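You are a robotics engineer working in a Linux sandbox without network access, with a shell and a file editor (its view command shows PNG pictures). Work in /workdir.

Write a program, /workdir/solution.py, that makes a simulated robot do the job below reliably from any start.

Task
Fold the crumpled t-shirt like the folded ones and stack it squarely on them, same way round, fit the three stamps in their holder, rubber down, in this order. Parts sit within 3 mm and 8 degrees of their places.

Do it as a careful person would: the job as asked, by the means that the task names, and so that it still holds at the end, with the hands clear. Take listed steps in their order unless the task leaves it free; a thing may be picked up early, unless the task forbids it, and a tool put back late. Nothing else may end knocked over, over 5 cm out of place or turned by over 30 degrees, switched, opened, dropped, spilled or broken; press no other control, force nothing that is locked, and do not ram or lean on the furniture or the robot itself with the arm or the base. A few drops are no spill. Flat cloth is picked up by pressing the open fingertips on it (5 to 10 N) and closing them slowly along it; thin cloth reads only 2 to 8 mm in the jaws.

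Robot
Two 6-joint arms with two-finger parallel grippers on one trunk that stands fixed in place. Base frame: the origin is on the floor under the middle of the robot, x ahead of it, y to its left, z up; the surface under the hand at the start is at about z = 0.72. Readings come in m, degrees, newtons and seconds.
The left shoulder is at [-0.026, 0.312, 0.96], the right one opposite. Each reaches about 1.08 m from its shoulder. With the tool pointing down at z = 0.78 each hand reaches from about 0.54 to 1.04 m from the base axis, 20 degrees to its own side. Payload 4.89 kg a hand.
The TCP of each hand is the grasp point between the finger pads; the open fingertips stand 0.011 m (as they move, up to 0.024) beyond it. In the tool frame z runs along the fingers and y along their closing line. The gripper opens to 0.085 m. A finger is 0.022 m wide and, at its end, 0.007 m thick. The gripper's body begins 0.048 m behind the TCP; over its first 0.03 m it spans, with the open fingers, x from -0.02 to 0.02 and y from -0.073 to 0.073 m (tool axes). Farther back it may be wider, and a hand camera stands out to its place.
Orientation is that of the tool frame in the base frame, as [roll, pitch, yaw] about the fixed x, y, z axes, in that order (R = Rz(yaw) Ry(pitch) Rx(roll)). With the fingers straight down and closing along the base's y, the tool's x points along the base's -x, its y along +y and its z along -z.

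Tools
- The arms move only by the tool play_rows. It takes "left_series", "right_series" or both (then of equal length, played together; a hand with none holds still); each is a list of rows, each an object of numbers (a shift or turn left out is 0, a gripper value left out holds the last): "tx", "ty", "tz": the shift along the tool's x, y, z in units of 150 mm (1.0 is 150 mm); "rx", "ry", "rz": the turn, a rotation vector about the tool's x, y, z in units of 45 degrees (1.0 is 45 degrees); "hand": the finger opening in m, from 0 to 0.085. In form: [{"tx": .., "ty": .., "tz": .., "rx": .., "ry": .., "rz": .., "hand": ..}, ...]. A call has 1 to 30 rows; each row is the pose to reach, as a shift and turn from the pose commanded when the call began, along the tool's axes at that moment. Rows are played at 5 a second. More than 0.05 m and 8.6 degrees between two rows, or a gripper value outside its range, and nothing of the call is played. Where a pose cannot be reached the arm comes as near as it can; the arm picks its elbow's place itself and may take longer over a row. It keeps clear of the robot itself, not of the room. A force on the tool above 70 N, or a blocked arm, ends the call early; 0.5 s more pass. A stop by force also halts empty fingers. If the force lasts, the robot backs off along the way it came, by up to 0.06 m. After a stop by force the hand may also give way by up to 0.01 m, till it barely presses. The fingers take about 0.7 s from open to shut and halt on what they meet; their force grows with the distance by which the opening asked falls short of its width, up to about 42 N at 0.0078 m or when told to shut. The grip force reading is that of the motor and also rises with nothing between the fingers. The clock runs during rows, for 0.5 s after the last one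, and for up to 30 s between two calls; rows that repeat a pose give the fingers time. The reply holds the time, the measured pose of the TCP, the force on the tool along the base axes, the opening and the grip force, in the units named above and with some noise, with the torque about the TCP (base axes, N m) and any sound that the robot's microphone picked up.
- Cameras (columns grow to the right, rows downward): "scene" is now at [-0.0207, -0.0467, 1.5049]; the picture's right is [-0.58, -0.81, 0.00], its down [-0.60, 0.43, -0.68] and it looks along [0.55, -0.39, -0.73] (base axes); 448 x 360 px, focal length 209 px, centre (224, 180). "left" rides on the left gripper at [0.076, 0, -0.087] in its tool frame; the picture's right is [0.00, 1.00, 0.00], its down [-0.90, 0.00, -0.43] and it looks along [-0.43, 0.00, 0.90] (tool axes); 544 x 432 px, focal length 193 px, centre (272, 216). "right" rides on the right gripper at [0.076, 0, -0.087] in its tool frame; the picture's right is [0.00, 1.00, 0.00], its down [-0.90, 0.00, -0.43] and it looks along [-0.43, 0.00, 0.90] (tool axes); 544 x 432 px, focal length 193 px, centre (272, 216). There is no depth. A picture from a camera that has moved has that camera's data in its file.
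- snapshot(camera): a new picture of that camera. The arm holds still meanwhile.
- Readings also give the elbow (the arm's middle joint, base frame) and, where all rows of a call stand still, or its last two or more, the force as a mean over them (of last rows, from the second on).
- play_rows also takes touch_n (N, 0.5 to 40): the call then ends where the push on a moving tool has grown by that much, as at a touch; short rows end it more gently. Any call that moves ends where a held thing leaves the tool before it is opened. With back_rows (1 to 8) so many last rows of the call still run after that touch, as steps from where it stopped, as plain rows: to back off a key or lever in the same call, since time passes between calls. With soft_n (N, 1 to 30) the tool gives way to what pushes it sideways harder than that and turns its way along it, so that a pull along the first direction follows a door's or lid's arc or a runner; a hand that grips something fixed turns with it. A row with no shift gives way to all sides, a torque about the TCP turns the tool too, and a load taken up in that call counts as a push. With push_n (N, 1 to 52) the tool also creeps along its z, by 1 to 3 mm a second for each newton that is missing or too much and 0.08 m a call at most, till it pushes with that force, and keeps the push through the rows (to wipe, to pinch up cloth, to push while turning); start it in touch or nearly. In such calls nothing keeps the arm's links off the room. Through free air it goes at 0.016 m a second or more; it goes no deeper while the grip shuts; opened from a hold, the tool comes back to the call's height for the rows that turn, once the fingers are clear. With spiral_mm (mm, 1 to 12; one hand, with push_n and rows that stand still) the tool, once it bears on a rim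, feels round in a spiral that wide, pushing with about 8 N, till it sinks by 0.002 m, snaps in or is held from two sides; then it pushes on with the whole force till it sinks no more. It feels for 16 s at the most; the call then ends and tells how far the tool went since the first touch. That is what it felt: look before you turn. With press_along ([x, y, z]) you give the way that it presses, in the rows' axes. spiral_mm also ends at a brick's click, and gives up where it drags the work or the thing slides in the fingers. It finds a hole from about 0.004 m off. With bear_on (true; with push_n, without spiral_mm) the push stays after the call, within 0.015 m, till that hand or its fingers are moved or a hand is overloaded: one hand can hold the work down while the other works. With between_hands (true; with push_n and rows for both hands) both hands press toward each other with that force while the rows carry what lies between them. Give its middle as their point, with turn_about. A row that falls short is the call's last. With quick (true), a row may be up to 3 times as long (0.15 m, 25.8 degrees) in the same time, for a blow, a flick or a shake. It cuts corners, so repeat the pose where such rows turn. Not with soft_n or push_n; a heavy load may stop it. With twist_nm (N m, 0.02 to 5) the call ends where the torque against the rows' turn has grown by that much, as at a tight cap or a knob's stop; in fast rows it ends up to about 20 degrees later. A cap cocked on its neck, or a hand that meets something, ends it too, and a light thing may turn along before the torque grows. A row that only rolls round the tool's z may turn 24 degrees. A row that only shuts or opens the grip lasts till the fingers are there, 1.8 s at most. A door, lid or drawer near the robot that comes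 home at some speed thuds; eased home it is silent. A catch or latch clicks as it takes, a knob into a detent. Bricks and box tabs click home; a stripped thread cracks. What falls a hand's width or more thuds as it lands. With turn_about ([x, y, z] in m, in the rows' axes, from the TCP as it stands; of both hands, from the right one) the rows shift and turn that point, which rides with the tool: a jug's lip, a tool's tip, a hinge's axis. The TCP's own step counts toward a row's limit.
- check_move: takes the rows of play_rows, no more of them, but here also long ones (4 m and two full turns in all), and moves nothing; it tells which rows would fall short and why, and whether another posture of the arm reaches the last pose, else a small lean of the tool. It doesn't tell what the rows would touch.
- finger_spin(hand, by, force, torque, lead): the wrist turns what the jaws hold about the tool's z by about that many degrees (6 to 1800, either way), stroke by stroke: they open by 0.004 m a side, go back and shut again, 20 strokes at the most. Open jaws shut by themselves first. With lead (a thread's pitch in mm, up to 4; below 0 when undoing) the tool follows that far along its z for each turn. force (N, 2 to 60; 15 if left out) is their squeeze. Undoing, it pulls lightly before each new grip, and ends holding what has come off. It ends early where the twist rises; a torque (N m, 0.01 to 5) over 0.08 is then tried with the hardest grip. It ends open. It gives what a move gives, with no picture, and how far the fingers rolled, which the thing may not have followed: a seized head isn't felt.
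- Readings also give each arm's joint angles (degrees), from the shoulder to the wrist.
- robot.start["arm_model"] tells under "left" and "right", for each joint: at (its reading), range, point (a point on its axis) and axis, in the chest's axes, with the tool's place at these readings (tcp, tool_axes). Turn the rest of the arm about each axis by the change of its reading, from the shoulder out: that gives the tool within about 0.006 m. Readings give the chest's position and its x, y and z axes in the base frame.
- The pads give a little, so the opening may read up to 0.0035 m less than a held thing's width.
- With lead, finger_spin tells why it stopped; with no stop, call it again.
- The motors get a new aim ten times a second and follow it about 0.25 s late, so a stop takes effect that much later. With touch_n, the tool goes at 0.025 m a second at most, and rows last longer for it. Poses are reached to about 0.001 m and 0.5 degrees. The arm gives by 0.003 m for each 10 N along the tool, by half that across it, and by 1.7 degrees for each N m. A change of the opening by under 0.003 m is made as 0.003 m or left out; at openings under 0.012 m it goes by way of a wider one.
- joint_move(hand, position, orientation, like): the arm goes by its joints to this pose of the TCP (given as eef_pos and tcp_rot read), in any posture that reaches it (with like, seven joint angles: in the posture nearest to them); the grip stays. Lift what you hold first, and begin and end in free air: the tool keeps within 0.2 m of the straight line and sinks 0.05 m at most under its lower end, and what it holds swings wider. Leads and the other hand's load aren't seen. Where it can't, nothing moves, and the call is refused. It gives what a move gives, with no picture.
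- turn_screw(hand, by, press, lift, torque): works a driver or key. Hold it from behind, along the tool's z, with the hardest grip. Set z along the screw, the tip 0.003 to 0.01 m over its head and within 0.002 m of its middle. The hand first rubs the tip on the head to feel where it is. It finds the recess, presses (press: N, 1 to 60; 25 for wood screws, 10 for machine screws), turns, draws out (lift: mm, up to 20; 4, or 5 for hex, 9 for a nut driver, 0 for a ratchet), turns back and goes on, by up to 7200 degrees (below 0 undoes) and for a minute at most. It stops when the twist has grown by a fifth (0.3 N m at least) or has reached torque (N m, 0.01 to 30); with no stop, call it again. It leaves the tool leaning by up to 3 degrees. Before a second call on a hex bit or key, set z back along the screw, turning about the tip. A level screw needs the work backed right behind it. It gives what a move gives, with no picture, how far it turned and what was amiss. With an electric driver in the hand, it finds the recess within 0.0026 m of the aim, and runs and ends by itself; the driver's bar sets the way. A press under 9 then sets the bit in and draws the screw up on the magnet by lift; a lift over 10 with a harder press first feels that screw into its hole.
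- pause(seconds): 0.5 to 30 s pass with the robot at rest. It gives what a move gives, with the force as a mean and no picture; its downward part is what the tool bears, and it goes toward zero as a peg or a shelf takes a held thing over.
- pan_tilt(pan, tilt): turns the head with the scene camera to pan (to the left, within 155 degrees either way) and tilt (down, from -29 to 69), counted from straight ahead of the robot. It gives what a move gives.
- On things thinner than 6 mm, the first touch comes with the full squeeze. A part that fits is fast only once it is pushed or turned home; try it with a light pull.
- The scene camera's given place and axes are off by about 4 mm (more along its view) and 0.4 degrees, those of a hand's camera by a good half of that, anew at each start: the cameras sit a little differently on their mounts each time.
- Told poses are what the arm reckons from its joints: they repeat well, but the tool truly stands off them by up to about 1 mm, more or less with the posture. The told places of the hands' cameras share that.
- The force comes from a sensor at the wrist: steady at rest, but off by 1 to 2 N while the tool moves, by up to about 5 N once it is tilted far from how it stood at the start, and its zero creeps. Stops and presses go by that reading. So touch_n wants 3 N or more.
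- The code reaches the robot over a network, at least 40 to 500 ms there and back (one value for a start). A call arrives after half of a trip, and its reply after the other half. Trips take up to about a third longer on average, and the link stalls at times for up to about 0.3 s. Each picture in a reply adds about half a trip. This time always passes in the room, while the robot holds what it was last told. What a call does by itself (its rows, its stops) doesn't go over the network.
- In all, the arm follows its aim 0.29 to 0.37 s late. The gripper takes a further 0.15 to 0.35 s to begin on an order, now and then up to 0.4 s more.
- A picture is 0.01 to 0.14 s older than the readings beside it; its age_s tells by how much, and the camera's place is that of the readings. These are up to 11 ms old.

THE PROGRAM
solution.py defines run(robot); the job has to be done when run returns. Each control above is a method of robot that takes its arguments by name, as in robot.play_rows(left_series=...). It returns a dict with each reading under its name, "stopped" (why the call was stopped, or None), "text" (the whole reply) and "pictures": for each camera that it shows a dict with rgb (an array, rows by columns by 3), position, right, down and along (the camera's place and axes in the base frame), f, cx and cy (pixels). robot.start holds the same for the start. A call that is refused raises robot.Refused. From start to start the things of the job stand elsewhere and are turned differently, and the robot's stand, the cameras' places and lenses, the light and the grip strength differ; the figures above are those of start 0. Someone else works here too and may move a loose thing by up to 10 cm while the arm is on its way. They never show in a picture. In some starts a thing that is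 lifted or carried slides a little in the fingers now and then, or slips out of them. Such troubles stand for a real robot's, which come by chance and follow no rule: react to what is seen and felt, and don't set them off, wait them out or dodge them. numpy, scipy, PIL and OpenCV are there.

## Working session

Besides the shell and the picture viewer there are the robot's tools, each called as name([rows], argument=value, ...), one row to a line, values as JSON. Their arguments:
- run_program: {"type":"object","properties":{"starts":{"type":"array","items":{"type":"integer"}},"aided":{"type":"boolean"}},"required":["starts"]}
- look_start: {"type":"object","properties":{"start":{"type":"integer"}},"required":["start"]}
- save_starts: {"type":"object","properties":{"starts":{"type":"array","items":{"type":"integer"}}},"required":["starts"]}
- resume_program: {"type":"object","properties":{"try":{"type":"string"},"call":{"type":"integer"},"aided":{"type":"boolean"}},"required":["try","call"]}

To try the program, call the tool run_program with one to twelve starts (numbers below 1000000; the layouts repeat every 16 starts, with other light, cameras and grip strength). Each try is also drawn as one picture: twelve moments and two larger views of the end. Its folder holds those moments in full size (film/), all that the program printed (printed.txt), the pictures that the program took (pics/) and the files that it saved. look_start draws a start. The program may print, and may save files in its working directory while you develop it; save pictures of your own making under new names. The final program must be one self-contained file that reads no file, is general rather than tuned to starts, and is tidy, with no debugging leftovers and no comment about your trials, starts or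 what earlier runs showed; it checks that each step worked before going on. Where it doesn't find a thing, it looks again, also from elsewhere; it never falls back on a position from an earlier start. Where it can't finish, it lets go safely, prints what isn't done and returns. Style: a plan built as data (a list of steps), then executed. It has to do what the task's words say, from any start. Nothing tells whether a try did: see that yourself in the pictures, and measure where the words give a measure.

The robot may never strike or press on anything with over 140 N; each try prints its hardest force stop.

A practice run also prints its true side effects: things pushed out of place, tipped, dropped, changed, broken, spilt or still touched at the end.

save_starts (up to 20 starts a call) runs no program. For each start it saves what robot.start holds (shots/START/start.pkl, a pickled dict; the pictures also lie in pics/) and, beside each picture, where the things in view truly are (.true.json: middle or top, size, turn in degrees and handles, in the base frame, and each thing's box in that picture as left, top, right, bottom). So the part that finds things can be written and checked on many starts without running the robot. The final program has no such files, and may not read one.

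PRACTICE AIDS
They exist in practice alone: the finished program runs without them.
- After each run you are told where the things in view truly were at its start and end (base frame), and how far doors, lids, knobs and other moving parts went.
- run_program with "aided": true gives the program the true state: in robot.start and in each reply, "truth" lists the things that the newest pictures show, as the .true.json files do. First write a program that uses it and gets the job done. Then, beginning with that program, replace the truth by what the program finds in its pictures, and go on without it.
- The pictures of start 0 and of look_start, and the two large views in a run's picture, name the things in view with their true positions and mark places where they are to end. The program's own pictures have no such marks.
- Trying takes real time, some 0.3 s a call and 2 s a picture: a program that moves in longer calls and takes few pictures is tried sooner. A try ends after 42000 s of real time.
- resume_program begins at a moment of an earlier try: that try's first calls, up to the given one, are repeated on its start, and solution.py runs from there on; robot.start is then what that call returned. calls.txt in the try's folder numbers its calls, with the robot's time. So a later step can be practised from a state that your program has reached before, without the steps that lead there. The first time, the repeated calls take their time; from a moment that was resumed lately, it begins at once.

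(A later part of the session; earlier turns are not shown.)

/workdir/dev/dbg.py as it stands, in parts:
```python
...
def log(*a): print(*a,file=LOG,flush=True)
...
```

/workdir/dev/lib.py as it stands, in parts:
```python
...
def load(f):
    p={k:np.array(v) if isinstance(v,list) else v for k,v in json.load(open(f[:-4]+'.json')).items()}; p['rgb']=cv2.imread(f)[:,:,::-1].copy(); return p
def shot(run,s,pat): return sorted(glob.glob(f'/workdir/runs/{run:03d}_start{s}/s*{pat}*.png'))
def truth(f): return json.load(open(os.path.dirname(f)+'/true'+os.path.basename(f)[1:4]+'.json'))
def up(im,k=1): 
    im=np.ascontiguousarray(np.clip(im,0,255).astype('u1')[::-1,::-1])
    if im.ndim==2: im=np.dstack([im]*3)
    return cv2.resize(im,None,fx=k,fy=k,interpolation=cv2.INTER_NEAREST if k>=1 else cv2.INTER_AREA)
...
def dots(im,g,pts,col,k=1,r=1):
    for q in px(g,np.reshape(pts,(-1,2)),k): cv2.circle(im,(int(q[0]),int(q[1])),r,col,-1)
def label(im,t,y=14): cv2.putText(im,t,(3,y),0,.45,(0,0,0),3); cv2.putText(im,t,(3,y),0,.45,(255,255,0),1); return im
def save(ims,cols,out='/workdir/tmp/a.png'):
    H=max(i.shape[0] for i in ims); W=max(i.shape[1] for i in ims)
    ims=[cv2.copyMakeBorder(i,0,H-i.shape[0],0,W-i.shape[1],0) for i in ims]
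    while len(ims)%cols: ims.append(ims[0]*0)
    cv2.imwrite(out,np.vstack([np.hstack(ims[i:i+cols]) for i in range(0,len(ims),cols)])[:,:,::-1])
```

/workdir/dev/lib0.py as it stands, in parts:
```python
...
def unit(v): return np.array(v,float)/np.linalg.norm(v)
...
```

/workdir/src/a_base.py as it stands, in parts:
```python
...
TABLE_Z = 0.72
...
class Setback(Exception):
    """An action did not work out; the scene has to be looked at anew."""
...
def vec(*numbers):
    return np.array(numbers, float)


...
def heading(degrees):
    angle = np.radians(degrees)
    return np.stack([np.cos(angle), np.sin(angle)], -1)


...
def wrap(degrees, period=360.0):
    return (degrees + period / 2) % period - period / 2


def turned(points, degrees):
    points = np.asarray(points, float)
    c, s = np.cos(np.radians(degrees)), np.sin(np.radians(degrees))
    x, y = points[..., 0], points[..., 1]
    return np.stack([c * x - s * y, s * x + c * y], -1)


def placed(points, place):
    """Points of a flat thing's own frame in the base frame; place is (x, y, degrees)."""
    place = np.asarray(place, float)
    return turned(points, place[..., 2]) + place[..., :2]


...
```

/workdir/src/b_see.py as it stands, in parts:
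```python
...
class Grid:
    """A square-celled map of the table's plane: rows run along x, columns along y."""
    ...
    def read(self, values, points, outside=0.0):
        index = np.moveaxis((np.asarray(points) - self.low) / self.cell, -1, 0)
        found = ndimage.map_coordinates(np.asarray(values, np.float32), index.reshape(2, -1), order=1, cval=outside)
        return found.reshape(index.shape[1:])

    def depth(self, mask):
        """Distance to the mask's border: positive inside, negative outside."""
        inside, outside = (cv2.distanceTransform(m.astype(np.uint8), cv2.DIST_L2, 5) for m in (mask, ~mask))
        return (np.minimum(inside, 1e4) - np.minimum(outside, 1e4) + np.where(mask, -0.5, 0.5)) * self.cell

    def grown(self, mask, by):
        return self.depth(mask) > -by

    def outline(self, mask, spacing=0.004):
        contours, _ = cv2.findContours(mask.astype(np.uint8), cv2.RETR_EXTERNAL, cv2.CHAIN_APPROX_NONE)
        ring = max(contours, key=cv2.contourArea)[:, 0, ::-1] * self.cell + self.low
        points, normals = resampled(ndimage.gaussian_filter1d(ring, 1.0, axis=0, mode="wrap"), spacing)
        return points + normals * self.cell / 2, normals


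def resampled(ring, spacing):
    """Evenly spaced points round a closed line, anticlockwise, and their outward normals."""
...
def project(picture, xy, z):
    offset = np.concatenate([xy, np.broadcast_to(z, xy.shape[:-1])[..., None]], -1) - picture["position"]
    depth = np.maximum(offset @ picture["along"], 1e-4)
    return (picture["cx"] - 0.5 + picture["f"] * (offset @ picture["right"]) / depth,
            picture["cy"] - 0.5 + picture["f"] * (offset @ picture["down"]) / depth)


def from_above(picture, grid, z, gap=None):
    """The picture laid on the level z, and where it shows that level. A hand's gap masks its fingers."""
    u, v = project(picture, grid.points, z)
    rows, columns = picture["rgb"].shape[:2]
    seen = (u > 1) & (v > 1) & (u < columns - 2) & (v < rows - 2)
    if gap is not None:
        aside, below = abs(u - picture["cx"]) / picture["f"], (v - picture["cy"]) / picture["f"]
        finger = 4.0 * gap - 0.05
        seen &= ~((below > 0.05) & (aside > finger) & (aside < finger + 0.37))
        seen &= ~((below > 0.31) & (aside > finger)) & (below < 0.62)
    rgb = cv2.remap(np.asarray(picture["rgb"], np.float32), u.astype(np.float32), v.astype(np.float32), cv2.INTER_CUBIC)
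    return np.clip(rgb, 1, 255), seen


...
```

View /workdir/tmp/a.png

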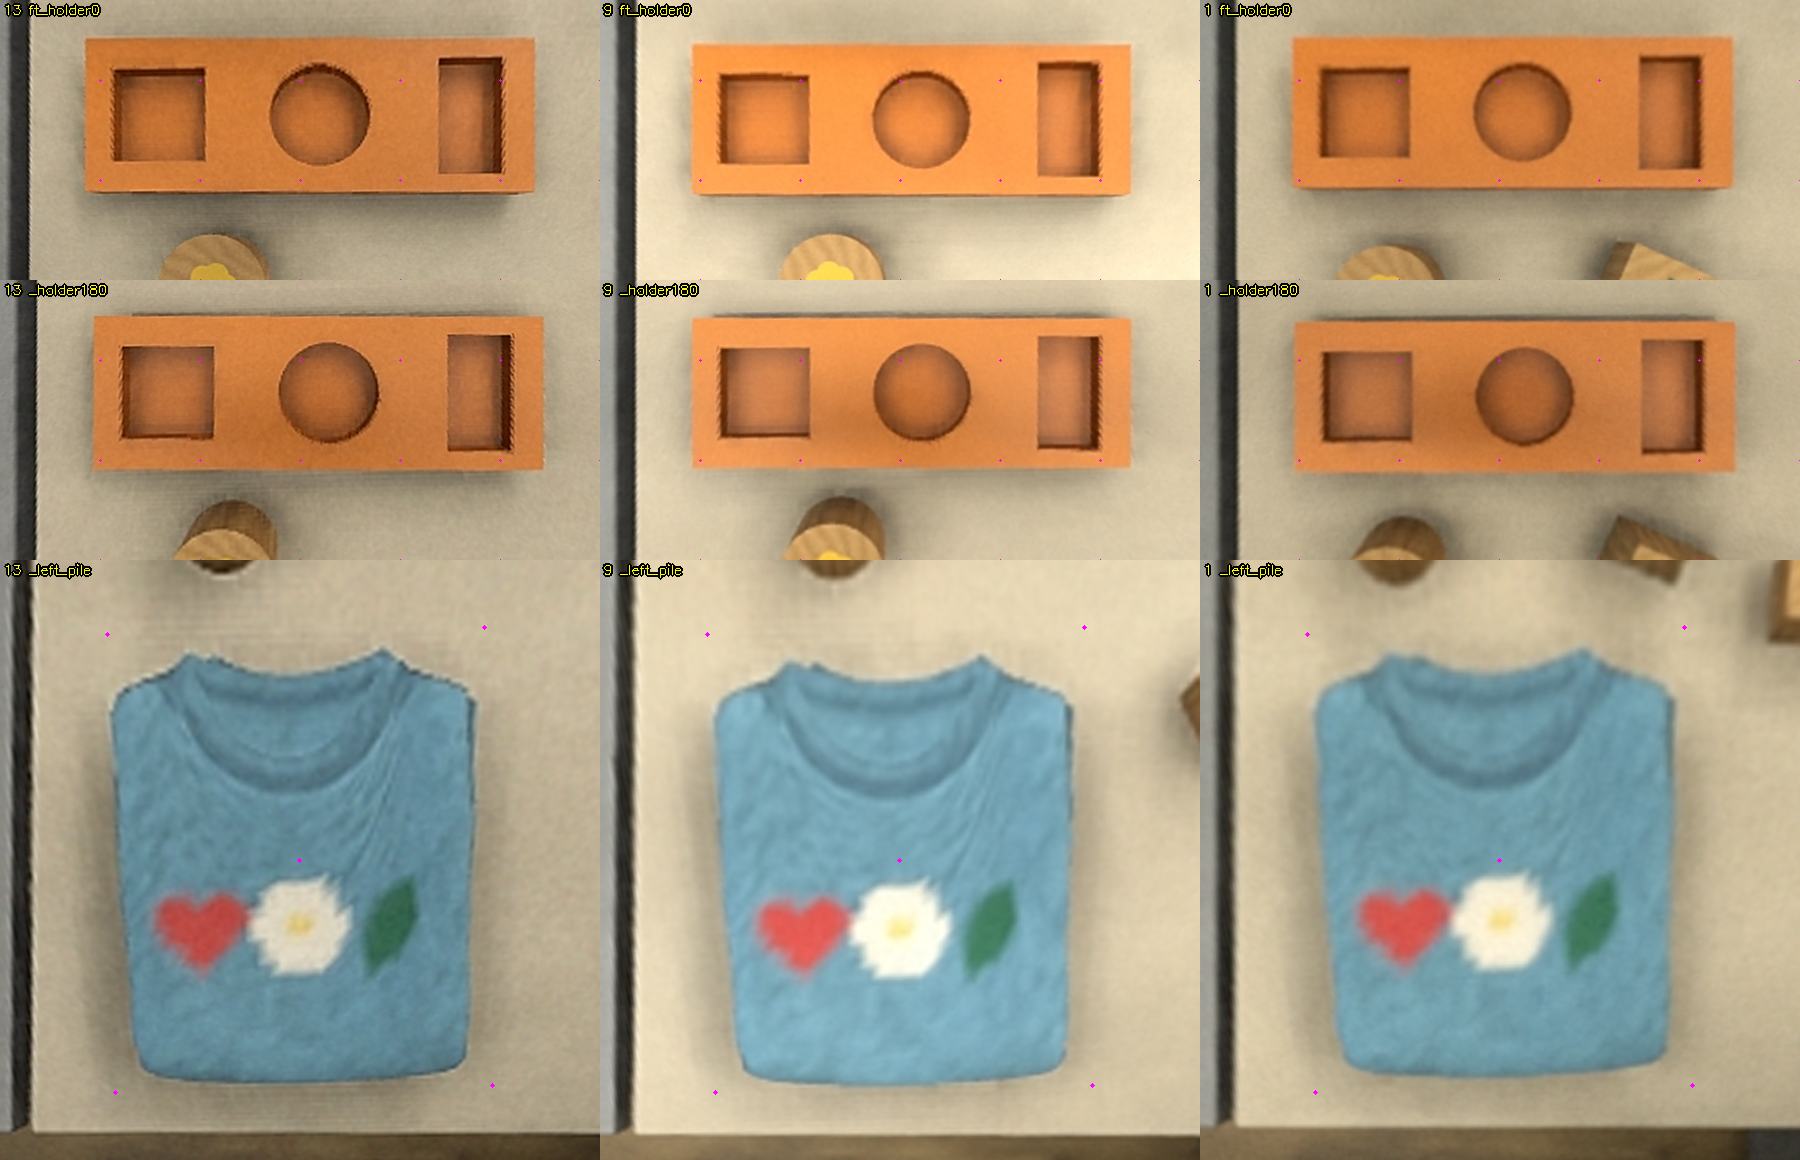

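```bash
cd /workdir
cat > tmp/v1.py <<'E'
exec(open('/workdir/dev/lib.py').read())
import collections
D=collections.defaultdict(list)
def samp(name,p,xy,z):
    u,v=project(p,np.array(xy,float).reshape(-1,2),z)
    for a,b in zip(u,v):
        if 3<a<p['rgb'].shape[1]-3 and 3<b<(215 if p['rgb'].shape[1]>500 else 200): D[name].append(p['rgb'][int(b)-1:int(b)+2,int(a)-1:int(a)+2].reshape(-1,3).mean(0))
for s in (0,1,3,4,5,8,9,10,11,13,14):
  for f in shot(9,s,''):
    p=load(f); T=truth(f)
    if 'folded blue t-shirt' not in T or 'scene' in f: continue
    t=T['folded blue t-shirt']; pile=vec(*t['centre'][:2],t['yaw']+90)
    samp('cloth',p,placed(np.array([(.01,.05),(-.08,0)]),pile),.762); samp('heart',p,placed(vec(-.031,.049),pile),.762); samp('petal',p,placed(vec(-.031,.014),pile),.762); samp('leaf',p,placed(vec(-.031,-.046),pile),.762)
    samp('beige',p,placed(np.array([(-.05,-.17),(0,-.3)]),pile),.72); samp('grey',p,placed(np.array([(0,.3),(.2,.3)]),pile),.72)
    if 'sv' not in f:
      for k in ('square','round','oblong'):
        t=T[k+' stamp']; pl=vec(*t['centre'][:2],t['yaw']); samp(k,p,pl[:2],.752); samp('wood',p,placed(vec(0,.0185),pl),.752)
      samp('holder',p,placed(vec(.262,.04),pile),.735)
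for k,v in D.items():
    v=np.array(v); q=lambda x:np.percentile(x,[0,3,50,97,100]).round(2)
    print(f'{k:7s}',len(v),'R/B',q(np.log(v[:,0]/v[:,2])),'R/G',q(np.log(v[:,0]/v[:,1])),'G/B',q(np.log(v[:,1]/v[:,2])),'max',q(v.max(1)).round())
E
python3 tmp/v1.py
```

```text
grey    77 R/B [-0.03 -0.03  0.06  0.11  0.12] R/G [-0.03 -0.03  0.    0.04  0.05] G/B [-0.   -0.    0.05  0.08  0.09] max [125. 133. 161. 197. 204.]
cloth   69 R/B [-0.47 -0.45 -0.4  -0.35 -0.33] R/G [-0.35 -0.35 -0.33 -0.27 -0.25] G/B [-0.12 -0.12 -0.08 -0.05 -0.04] max [141. 144. 179. 233. 235.]
heart   38 R/B [0.72 0.78 0.97 1.06 1.07] R/G [0.71 0.73 0.89 0.94 0.95] G/B [0.01 0.02 0.08 0.12 0.13] max [182. 184. 222. 253. 255.]
petal   36 R/B [-0.   -0.    0.09  0.23  0.28] R/G [-0.01 -0.    0.01  0.07  0.09] G/B [-0.01 -0.    0.09  0.21  0.23] max [206. 218. 252. 255. 255.]
leaf    32 R/B [-0.46 -0.45 -0.36 -0.29 -0.28] R/G [-0.68 -0.67 -0.62 -0.5  -0.46] G/B [0.06 0.12 0.27 0.3  0.31] max [ 99. 100. 124. 165. 176.]
beige   78 R/B [0.14 0.15 0.25 0.3  0.32] R/G [0.   0.01 0.07 0.1  0.11] G/B [0.13 0.13 0.18 0.21 0.22] max [164. 181. 217. 254. 255.]
square  35 R/B [0.77 0.79 1.04 1.18 1.19] R/G [0.5  0.54 0.88 1.01 1.03] G/B [0.11 0.12 0.15 0.32 0.38] max [175. 193. 232. 254. 255.]
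wood    113 R/B [0.38 0.58 0.73 0.81 0.84] R/G [0.12 0.19 0.25 0.29 0.3 ] G/B [0.26 0.39 0.47 0.55 0.59] max [144. 164. 205. 242. 255.]
round   41 R/B [0.52 0.55 0.91 1.21 1.26] R/G [0.   0.   0.14 0.22 0.22] G/B [0.47 0.51 0.78 1.01 1.04] max [196. 200. 246. 255. 255.]
oblong  35 R/B [-0.29 -0.2  -0.09  0.54  0.57] R/G [-0.68 -0.57 -0.45  0.11  0.17] G/B [0.31 0.33 0.38 0.45 0.48] max [ 91. 100. 127. 189. 252.]
holder  44 R/B [0.96 1.02 1.21 1.43 1.46] R/G [0.35 0.43 0.49 0.57 0.57] G/B [0.55 0.61 0.73 0.87 0.91] max [147. 176. 226. 254. 255.]
```

```bash
cd /workdir && python3 - <<'E'
s=open('src/b_see.py').read()
i=s.index('def from_above')
s=s[:i]+'''class View:
    """A picture laid on one level, as if seen from straight above. A hand's gap masks its fingers."""

    def __init__(self, picture, grid, z, gap=None):
        self.picture, self.grid, self.z = picture, grid, z
        self.u, self.v = u, v = project(picture, grid.points, z)
        rows, columns = picture["rgb"].shape[:2]
        self.seen = (u > 1) & (v > 1) & (u < columns - 2) & (v < rows - 2)
        if gap is not None:
            aside, below = abs(u - picture["cx"]) / picture["f"], (v - picture["cy"]) / picture["f"]
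            finger = 4.0 * gap - 0.05
            self.seen &= ~((below > 0.05) & (aside > finger) & (aside < finger + 0.37))
            self.seen &= ~((below > 0.31) & (aside > finger)) & (below < 0.62)
        self.rgb = self.laid(cv2.GaussianBlur(np.asarray(picture["rgb"], np.float32), (0, 0), 0.6))
        red, green, blue = np.moveaxis(np.log(self.rgb + 4), -1, 0)
        self.light, self.red_blue, self.red_green, self.green_blue = green, red - blue, red - green, green - blue

    def laid(self, image):
        return cv2.remap(image, self.u.astype(np.float32), self.v.astype(np.float32), cv2.INTER_LINEAR)

    def blue(self):
        return self.seen & (self.red_blue < -0.17) & (self.green_blue < 0.07)

    def red(self):
        return self.seen & (self.red_green > 0.45) & (self.green_blue < 0.35)

    def green(self):
        return self.seen & (self.red_green < -0.2) & (self.green_blue > 0.13)

    def orange(self):
        return self.seen & (self.red_green > 0.3) & (self.green_blue > 0.42) & (self.red_blue > 0.88)

    def wooden(self):
        return self.seen & (self.red_blue > 0.47)

    def plain(self):
        """Wide, even stretches that are neither cloth, nor floor, nor the robot's dark base."""
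        shades = cv2.GaussianBlur(np.log(np.asarray(self.picture["rgb"], np.float32) + 10), (0, 0), 1.5)
        shades = np.dstack([shades[..., 1], 1.5 * (shades[..., 0] - shades[..., 2])])
        slope = np.sqrt(np.sum(np.square(np.gradient(shades, axis=(0, 1))), (0, 3)))
        even = self.seen & (self.laid(slope) < 0.015) & ~self.blue() & ~self.wooden()
        even &= self.light > np.percentile(self.light[self.seen], 90) - 0.85
        return sum(blobs(self.grid, self.grid.opened(even, 0.012), 0.03), np.zeros_like(even))


def blobs(grid, mask, least_area=0.0):
    """The mask's connected parts, the largest first."""
    labels, _ = ndimage.label(mask)
    areas = np.bincount(labels.ravel())[1:] * grid.cell ** 2
    return [labels == i + 1 for i in np.argsort(-areas) if areas[i] >= least_area]
'''
s=s.replace('''    def outline(self''','''    def opened(self, mask, by):
        return mask & self.grown(self.depth(mask) > by, by + self.cell)

    def closed(self, mask, by):
        return ~self.opened(~mask, by)

    def area(self, mask):
        return mask.sum() * self.cell ** 2

    def outline(self''')
open('src/b_see.py','w').write(s)
E
cat > tmp/v1.py <<'E'
exec(open('/workdir/dev/lib.py').read())
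g=Grid((0,-1.3),(1.2,1.3),.007); ims=[]
for s in (0,5,6,8,10,14):
    for f in shot(9,s,'_sv'):
        v=View(load(f),g,.72,None if 'scene' in f else .085); m=v.plain(); im=v.rgb*v.seen[...,None]; im[m]=im[m]*.5+(0,100,0)
        ims.append(label(up(im),f'{s} '+f[-14:-4]))
save(ims,5)
E
python3 tmp/v1.py
```

```text
(no output)
```

View /workdir/tmp/a.png

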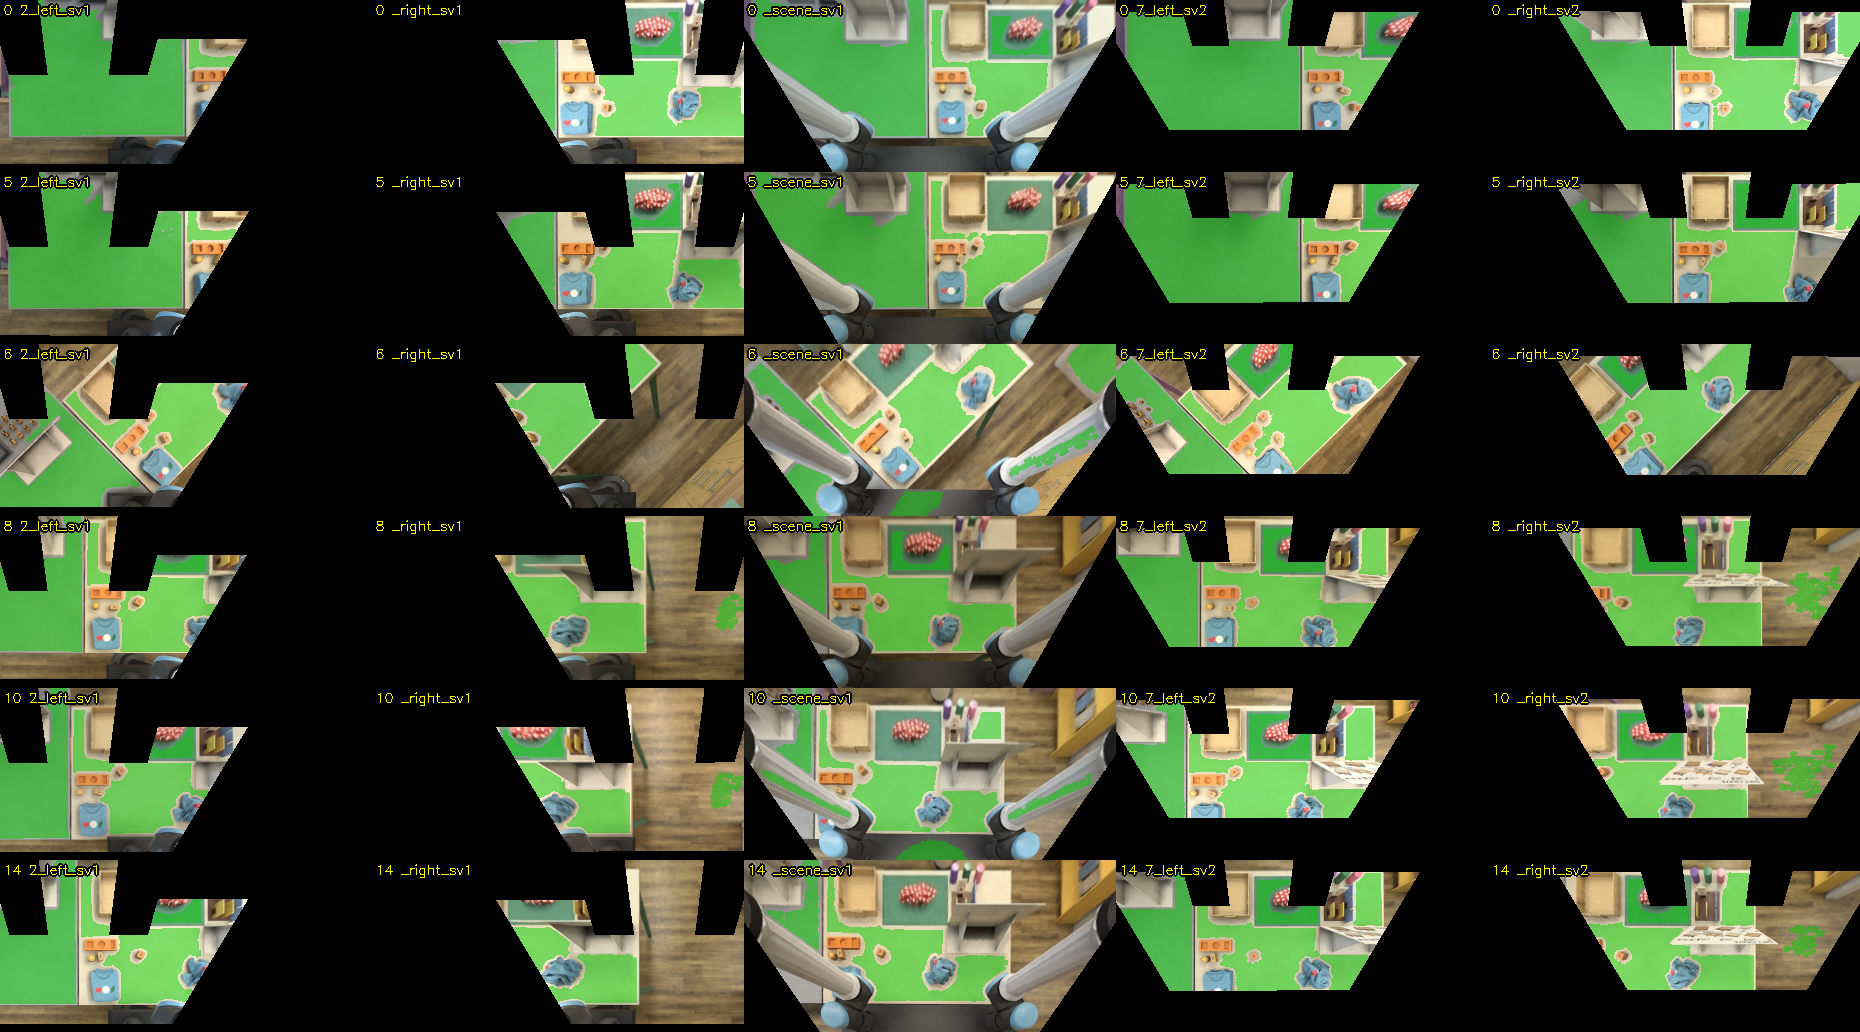

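```bash
cd /workdir && cat > src/d_room.py <<'E'


# ---------------------------------------------------------------- the room

ROOM_GRID = Grid((0.0, -1.3), (1.3, 1.3), 0.008)
TALL_Z = 1.0
PILE_SIZE = vec(0.215, 0.184)
PILE_Z = 0.762


def box_round(points):
    """The smallest rectangle round the points: its place and its size, the long side first."""
    middle, size, angle = cv2.minAreaRect(np.float32(points * 1000))
    return vec(*np.divide(middle, 1000), angle + 90 * (size[0] < size[1])), np.sort(size)[::-1] / 1000


def hull(grid, mask):
    filled = np.zeros(mask.shape, np.uint8)
    if mask.any():
        cv2.fillConvexPoly(filled, cv2.convexHull(np.int32(np.argwhere(mask)[:, ::-1])), 1)
    return filled > 0


class Room:
    """Where the tables are clear, where tall things stand and where the shirts lie, from several views."""

    def __init__(self, views):
        self.grid = grid = ROOM_GRID
        plain = [view.plain() for view in views]
        clear = grid.opened(grid.grown(sum(plain) >= 2, 0.021), 0.05)
        self.tall_distance = -grid.depth(self.tall(views, [mask & clear for mask in plain], clear))
        blue = sum(view.blue() for view in views) >= np.maximum(2, 0.55 * sum(view.seen for view in views))
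        shirts = [ndimage.binary_fill_holes(blob) for blob in blobs(grid, grid.closed(blue, 0.02), 0.01)]
        shirts = [blob for blob in shirts if clear[grid.grown(blob, 0.07) & ~grid.grown(blob, 0.03)].mean() > 0.3]
        if len(shirts) < 2:
            raise Setback("the pile and the crumpled shirt are not both in view")
        pile = min(shirts, key=self.unlike_pile)
        heap = next(blob for blob in shirts if blob is not pile)
        self.pile, self.heap = grid.points[pile].mean(0), grid.points[heap].mean(0)
        self.clear = clear | grid.grown(heap, 0.06) & hull(grid, clear & grid.grown(heap, 0.2))
        self.clear_depth = grid.depth(self.clear)

    def unlike_pile(self, blob):
        _, size = box_round(self.grid.points[blob])
        size += self.grid.cell
        return 1 - self.grid.area(blob) / size.prod() + 2 * abs(size - PILE_SIZE).sum()

    def tall(self, views, bare, clear):
        """Places behind clear table over which no camera sees through to bare table."""
        grid, solid = self.grid, np.zeros_like(clear)
        for z in (0.86, 0.94):
            through = np.zeros_like(clear)
            for view, mask in zip(views, bare):
                eye = vec(*view.picture["position"])
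                behind = eye[:2] + (grid.points - eye[:2]) * (eye[2] - TABLE_Z) / (eye[2] - z)
                through |= grid.read(grid.grown(mask, 0.015), behind) > 0.5
            solid |= ~through
        nearer = [grid.points - unit(grid.points) * step for step in np.arange(0.05, 0.4, 0.05)]
        return grid.opened(solid & ~clear & (grid.read(clear, nearer).max(0) > 0.5), 0.012)

    def clearance(self, points):
        return self.grid.read(self.clear_depth, points, -1.0)
E
python3 - <<'E'
s=open('/workdir/src/d_plan.py').read()
open('/workdir/tmp/old_d_plan.py','w').write(s)
import os; os.remove('/workdir/src/d_plan.py')
E
cat > tmp/v1.py <<'E'
exec(open('/workdir/dev/lib.py').read())
g=ROOM_GRID; ims=[]
for s in (0,1,3,4,5,6,8,9,10,11,13,14):
    vs=[View(load(f),g,.72,None if 'scene' in f else .085) for f in shot(9,s,'_sv')]
    t=time.time(); r=Room(vs); T=truth(shot(9,s,'_sv')[-1])
    print(s,r.pile,T.get('folded blue t-shirt',{}).get('centre'),r.heap,T['blue t-shirt']['centre'],round(time.time()-t,2))
    im=np.nan_to_num(np.nanmedian([np.where(v.seen[...,None],v.rgb,np.nan) for v in vs],0)); im[r.clear]=im[r.clear]*.6+(0,80,0); m=r.tall_distance<0; im[m]=im[m]*.6+(100,0,0)
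    im=up(im,2); dots(im,g,[r.pile,r.heap],(255,0,255),2,3)
    if 'gift crate leaflet' in T: dots(im,g,vec(*T['gift crate leaflet']['centre'][:2])+np.array([(a*.0965,b*.21) for a in(-1,1) for b in(-1,1)]),(0,0,255),2,3)
    ims.append(label(im,f'{s}'))
save(ims,3)
E
python3 tmp/v1.py 2>&1 | grep -v -i warn
```

```text
Traceback (most recent call last):
  File "/workdir/tmp/v1.py", line 5, in <module>
    t=time.time(); r=Room(vs); T=truth(shot(9,s,'_sv')[-1])
                     ~~~~^^^^
  File "/workdir/src/d_room.py", line 36, in __init__
    raise Setback("the pile and the crumpled shirt are not both in view")
Setback: the pile and the crumpled shirt are not both in view
```

View /workdir/tmp/a.png

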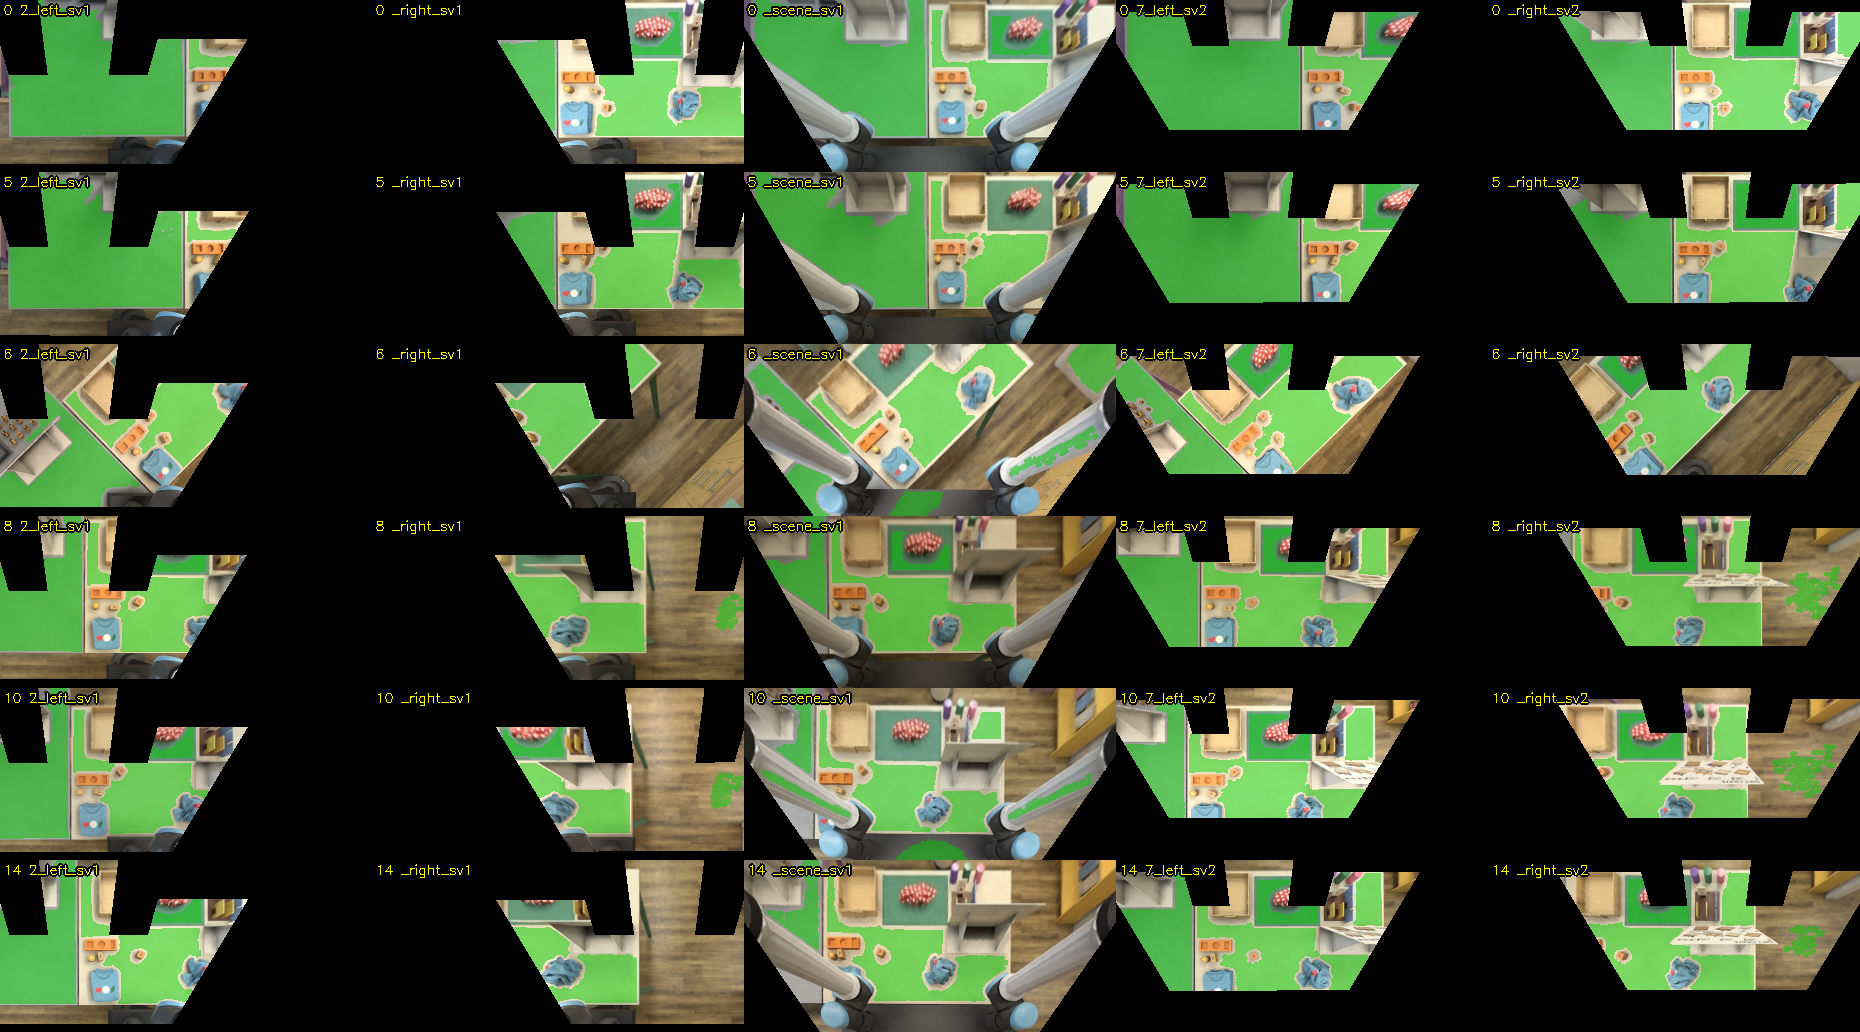

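```bash
cd /workdir && python3 - <<'E'
s=open('src/d_room.py').read()
s=s.replace('''        plain = [view.plain() for view in views]
        clear = grid.opened(grid.grown(sum(plain) >= 2, 0.021), 0.05)''','''        plain, seen = [view.plain() for view in views], sum(view.seen for view in views)
        clear = grid.opened(grid.grown(sum(plain) >= np.clip(seen, 1, 2), 0.021), 0.04)''')
s=s.replace("np.maximum(2, 0.55 * sum(view.seen for view in views))","np.maximum(1, 0.55 * seen)")
s=s.replace(".mean() > 0.3]",".mean() > 0.25]")
open('src/d_room.py','w').write(s)
E
python3 tmp/v1.py 2>&1 | grep -v -i warn
```

```text
  im=np.nan_to_num(np.nanmedian([np.where(v.seen[...,None],v.rgb,np.nan) for v in vs],0)); im[r.clear]=im[r.clear]*.6+(0,80,0); m=r.tall_distance<0; im[m]=im[m]*.6+(100,0,0)
0 [ 0.3788 -0.1543] [0.376, -0.15, 0.751] [ 0.4664 -0.8927] [0.462, -0.886, 0.755] 0.15
1 [ 0.3643 -0.0454] [0.333, 0.603, 0.751] [0.3759 0.5988] [0.362, -0.058, 0.755] 0.13
3 [ 0.3883 -0.1475] [0.383, -0.147, 0.751] [ 0.4335 -0.7684] [0.429, -0.774, 0.755] 0.13
4 [ 0.3919 -0.1302] [0.385, -0.129, 0.751] [ 0.3657 -0.826 ] [0.363, -0.822, 0.755] 0.14
5 [ 0.3896 -0.1478] [0.383, -0.147, 0.751] [ 0.38   -0.8983] [0.376, -0.895, 0.755] 0.13
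6 [0.3464 0.2033] None [ 0.8619 -0.3247] [0.852, -0.318, 0.755] 0.14
8 [ 0.3948 -0.1027] [0.378, 0.56, 0.751] [0.3969 0.5584] [0.392, -0.117, 0.755] 0.14
9 [ 0.367  -0.0563] [0.333, 0.703, 0.751] [0.3435 0.7133] [0.364, -0.062, 0.755] 0.13
10 [ 0.3522 -0.0201] [0.283, 0.653, 0.751] [0.3379 0.656 ] [0.344, -0.027, 0.755] 0.15
11 [ 0.4301 -0.1687] [0.38, 0.557, 0.751] [0.3976 0.5515] [0.424, -0.176, 0.755] 0.14
13 [ 0.3622 -0.0122] [0.333, 0.703, 0.751] [0.3437 0.7142] [0.355, -0.019, 0.755] 0.13
14 [0.3676 0.5689] [0.33, 0.577, 0.751] [ 0.4135 -0.0693] [0.41, -0.075, 0.755] 0.13
```

View /workdir/tmp/a.png

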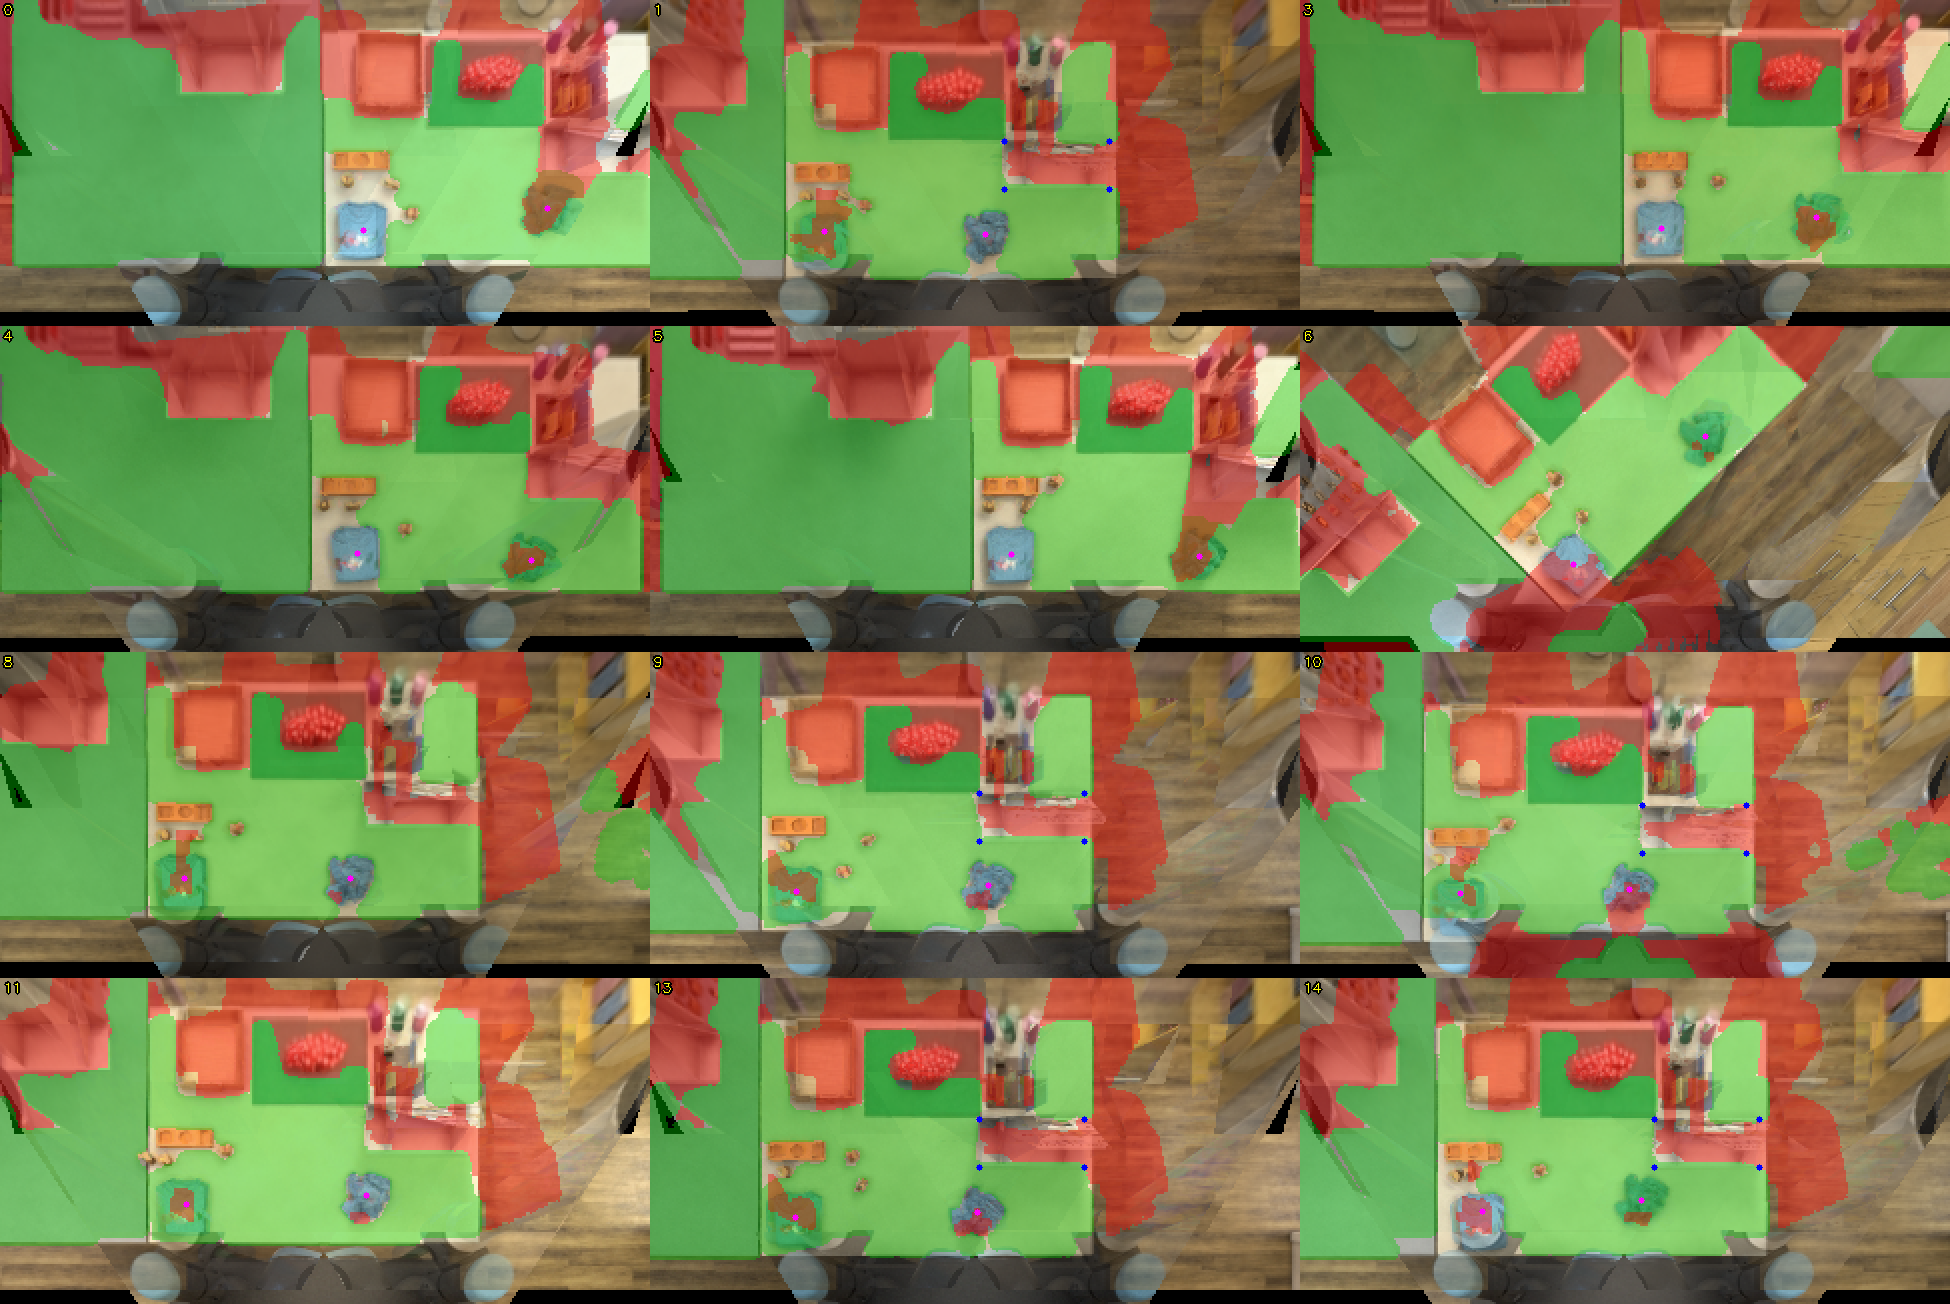

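```bash
cd /workdir && cat > src/c_parts.py <<'E'


# ---------------------------------------------------------------- the stamps and their holder

def rectangle(length, width):
    return resampled(np.array([(1, 1), (-1, 1), (-1, -1), (1, -1)]) * (length / 2, width / 2), 0.002)


def circle(width):
    return resampled(heading(np.arange(0, 360, 5)) * width / 2, 0.002)


def aligned(shape, grid, mask, place, reaches=(0.015, 0.01, 0.006, 0.004, 0.003, 0.002, 0.002)):
    """The shape moved onto the mask's outline: its place, its scale and the share of it that fits."""
    own, own_normals = shape
    outline, outline_normals = grid.outline(mask, 0.001)
    tree = cKDTree(np.hstack([outline, 0.004 * outline_normals]))
    place, scale = np.array(place, float), 1.0
    for reach in reaches:
        arms, normals = turned(own * scale, place[2]), turned(own_normals, place[2])
        distance, index = tree.query(np.hstack([place[:2] + arms, 0.004 * normals]))
        weights = np.maximum(1 - (distance / reach) ** 2, 0)
        misses = np.sum((outline[index] - place[:2] - arms) * normals, -1)
        slopes = np.column_stack([normals, np.sum(turned(arms, 90) * normals, -1), np.sum(arms * normals, -1)])
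        weighted = slopes.T * weights
        step = np.linalg.solve(weighted @ slopes + np.diag([0.1, 0.1, 1e-3, 2e-3]), weighted @ misses)
        place += vec(*step[:2], np.degrees(step[2]))
        scale *= 1 + step[3]
    return place, scale, np.mean(distance < 0.002)
E
cat > tmp/v1.py <<'E'
exec(open('/workdir/dev/lib.py').read())
acc=[]
for s in (1,8,9,10,11,13,14,0,3,4,5):
  out=[]
  for f in shot(9,s,'holder')+shot(9,s,'area'):
    p=load(f); t=truth(f)['folded blue t-shirt']; pile=vec(*t['centre'][:2],t['yaw']+90); c=placed(vec(.26,0),pile)
    g=Grid(c-.16,c+.16,.0006); v=View(p,g,.735,.085); m=ndimage.binary_fill_holes(blobs(g,v.orange())[0]); pl,sz=box_round(g.points[m]); pl[2]=wrap(pl[2]-90,180)
    pl,sc,sh=aligned(rectangle(.075,.22),g,m,pl); out.append(pl); print(s,f[-14:-4],pl,round(sc,4),round(sh,2),sz)
    if 'holder' in f:
        G=Grid((-.05,-.125),(.05-1e-6,.125-1e-6),.0002); u,w=project(p,placed(G.points*sc,pl),.735); acc.append(cv2.remap(p['rgb'].astype('f4'),u.astype('f4'),w.astype('f4'),cv2.INTER_CUBIC))
  if len(out)==3: print('   diff',out[0]-out[1])
acc=acc[:14]; m=np.mean(acc,0); im=up(m); dots(im,G,G.points[::50,25::50],(0,0,255)); save([im],1)
L=np.log(m[...,0]+m[...,1]); row=L[220:280].mean(0); d=ndimage.gaussian_filter1d(row,2,order=1); ys=G.points[0,:,1]
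pk=lambda d,ys:[(round(ys[i],4),round(d[i],3)) for i in range(1,len(d)-1) if abs(d[i])>.006 and abs(d[i])>abs(d[i-1]) and abs(d[i])>abs(d[i+1])]
print(np.array(pk(ndimage.gaussian_filter1d(L[240:260].mean(0),2,order=1),ys)).T)
for y in (.08,0,-.085): j=int((y+.125)/.0002); print(y,np.array(pk(ndimage.gaussian_filter1d(L[:,j-10:j+10].mean(1),2,order=1),G.points[:,0,0])).T)
E
python3 tmp/v1.py
```

```text
1 ft_holder0 [ 0.6059  0.601  -0.0471] 0.993 1.0 [0.2184 0.075 ]
1 _holder180 [0.6046 0.5997 0.0349] 0.9867 1.0 [0.2179 0.0743]
1 _left_area [0.6058 0.6009 0.0074] 0.9869 0.99 [0.2172 0.0744]
   diff [ 0.0013  0.0013 -0.082 ]
8 ft_holder0 [ 0.6533  0.5546 -0.4081] 0.9809 0.99 [0.2148 0.075 ]
8 _holder180 [ 0.6562  0.5487 -0.2102] 0.9764 1.0 [0.2148 0.0732]
8 _left_area [ 0.6541  0.5548 -0.2955] 0.9842 0.98 [0.216 0.075]
   diff [-0.0028  0.0059 -0.1978]
9 ft_holder0 [ 0.6026  0.7015 -0.1339] 0.9862 1.0 [0.2172 0.0738]
9 _holder180 [ 0.6063  0.7015 -0.0222] 0.9798 1.0 [0.2166 0.0732]
9 _left_area [ 0.6018  0.7017 -0.0428] 0.9827 0.99 [0.2166 0.0738]
   diff [-0.0037  0.0001 -0.1117]
10 ft_holder0 [ 0.5553  0.6509 -0.0569] 0.9848 0.96 [0.2178 0.0744]
10 _holder180 [ 0.5537  0.6498 -0.0941] 0.9726 0.94 [0.2166 0.0726]
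10 _left_area [ 0.5543  0.6512 -0.1806] 0.9706 0.95 [0.2148 0.0726]
   diff [0.0016 0.0011 0.0372]
11 ft_holder0 [ 0.6559  0.5503 -0.2554] 1.0057 0.89 [0.2202 0.0768]
11 _holder180 [ 0.6529  0.5505 -0.0584] 0.9914 0.99 [0.2202 0.0732]
11 _left_area [ 0.6556  0.551  -0.2294] 0.9869 0.95 [0.2169 0.0752]
   diff [ 0.003  -0.0002 -0.197 ]
13 ft_holder0 [ 0.6045  0.7026 -0.1936] 1.015 1.0 [0.2226 0.0768]
13 _holder180 [ 0.6062  0.6979 -0.1313] 1.0113 1.0 [0.2226 0.0756]
13 _left_area [ 0.6039  0.7023 -0.1018] 1.0031 0.98 [0.22   0.0766]
   diff [-0.0017  0.0047 -0.0623]
14 ft_holder0 [0.6021 0.5985 0.1506] 0.9981 1.0 [0.2196 0.0756]
14 _holder180 [0.6079 0.5999 0.122 ] 0.9954 1.0 [0.2208 0.0744]
14 _left_area [0.6013 0.5978 0.2059] 0.9854 0.98 [0.2172 0.0744]
   diff [-0.0058 -0.0015  0.0286]
0 ht_holder0 [ 0.6552 -0.1545  0.1502] 1.0072 0.88 [0.2214 0.0762]
0 right_area [ 0.6559 -0.1543  0.3754] 0.9747 0.93 [0.2166 0.072 ]
3 ht_holder0 [ 0.6547 -0.1466 -0.0001] 0.9985 1.0 [0.2196 0.0756]
3 right_area [ 0.6546 -0.1473  0.1106] 0.992 0.97 [0.2178 0.0744]
4 ht_holder0 [ 0.6553 -0.0991 -0.306 ] 0.9913 0.99 [0.2178 0.075 ]
4 right_area [ 0.6551 -0.0986 -0.1911] 0.9912 0.97 [0.2172 0.0756]
5 ht_holder0 [ 0.6533 -0.1497 -0.0533] 1.0087 0.89 [0.222  0.0767]
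5 right_area [ 0.6527 -0.1498 -0.1812] 0.9982 0.96 [0.219  0.0762]
[[-0.095  -0.0912 -0.0866 -0.064  -0.0298 -0.028  -0.0224  0.0142  0.0178  0.0196  0.0516  0.0544  0.057   0.0886  0.0934  0.0972  0.1112]
 [-0.073   0.041   0.015   0.021  -0.094   0.018   0.013  -0.009  -0.011   0.058  -0.043   0.006   0.008  -0.009  -0.025   0.05   -0.008 ]]
0.08 [[-0.0392 -0.0374 -0.0226 -0.0206  0.0198  0.023   0.038   0.0396  0.041 ]
 [-0.007   0.043  -0.047   0.024  -0.03    0.064  -0.027   0.009   0.013 ]]
0 [[-0.0372 -0.024  -0.0218 -0.0184 -0.0166  0.0146  0.0172  0.0212  0.0244  0.038   0.0396  0.0412]
 [ 0.034  -0.037   0.008   0.008   0.007  -0.006  -0.008  -0.028   0.069  -0.028   0.007   0.01  ]]
-0.085 [[-0.037  -0.0282 -0.0262 -0.0226  0.026   0.029   0.0382  0.0416]
 [ 0.031  -0.067   0.019   0.008  -0.026   0.083  -0.018   0.009 ]]
```

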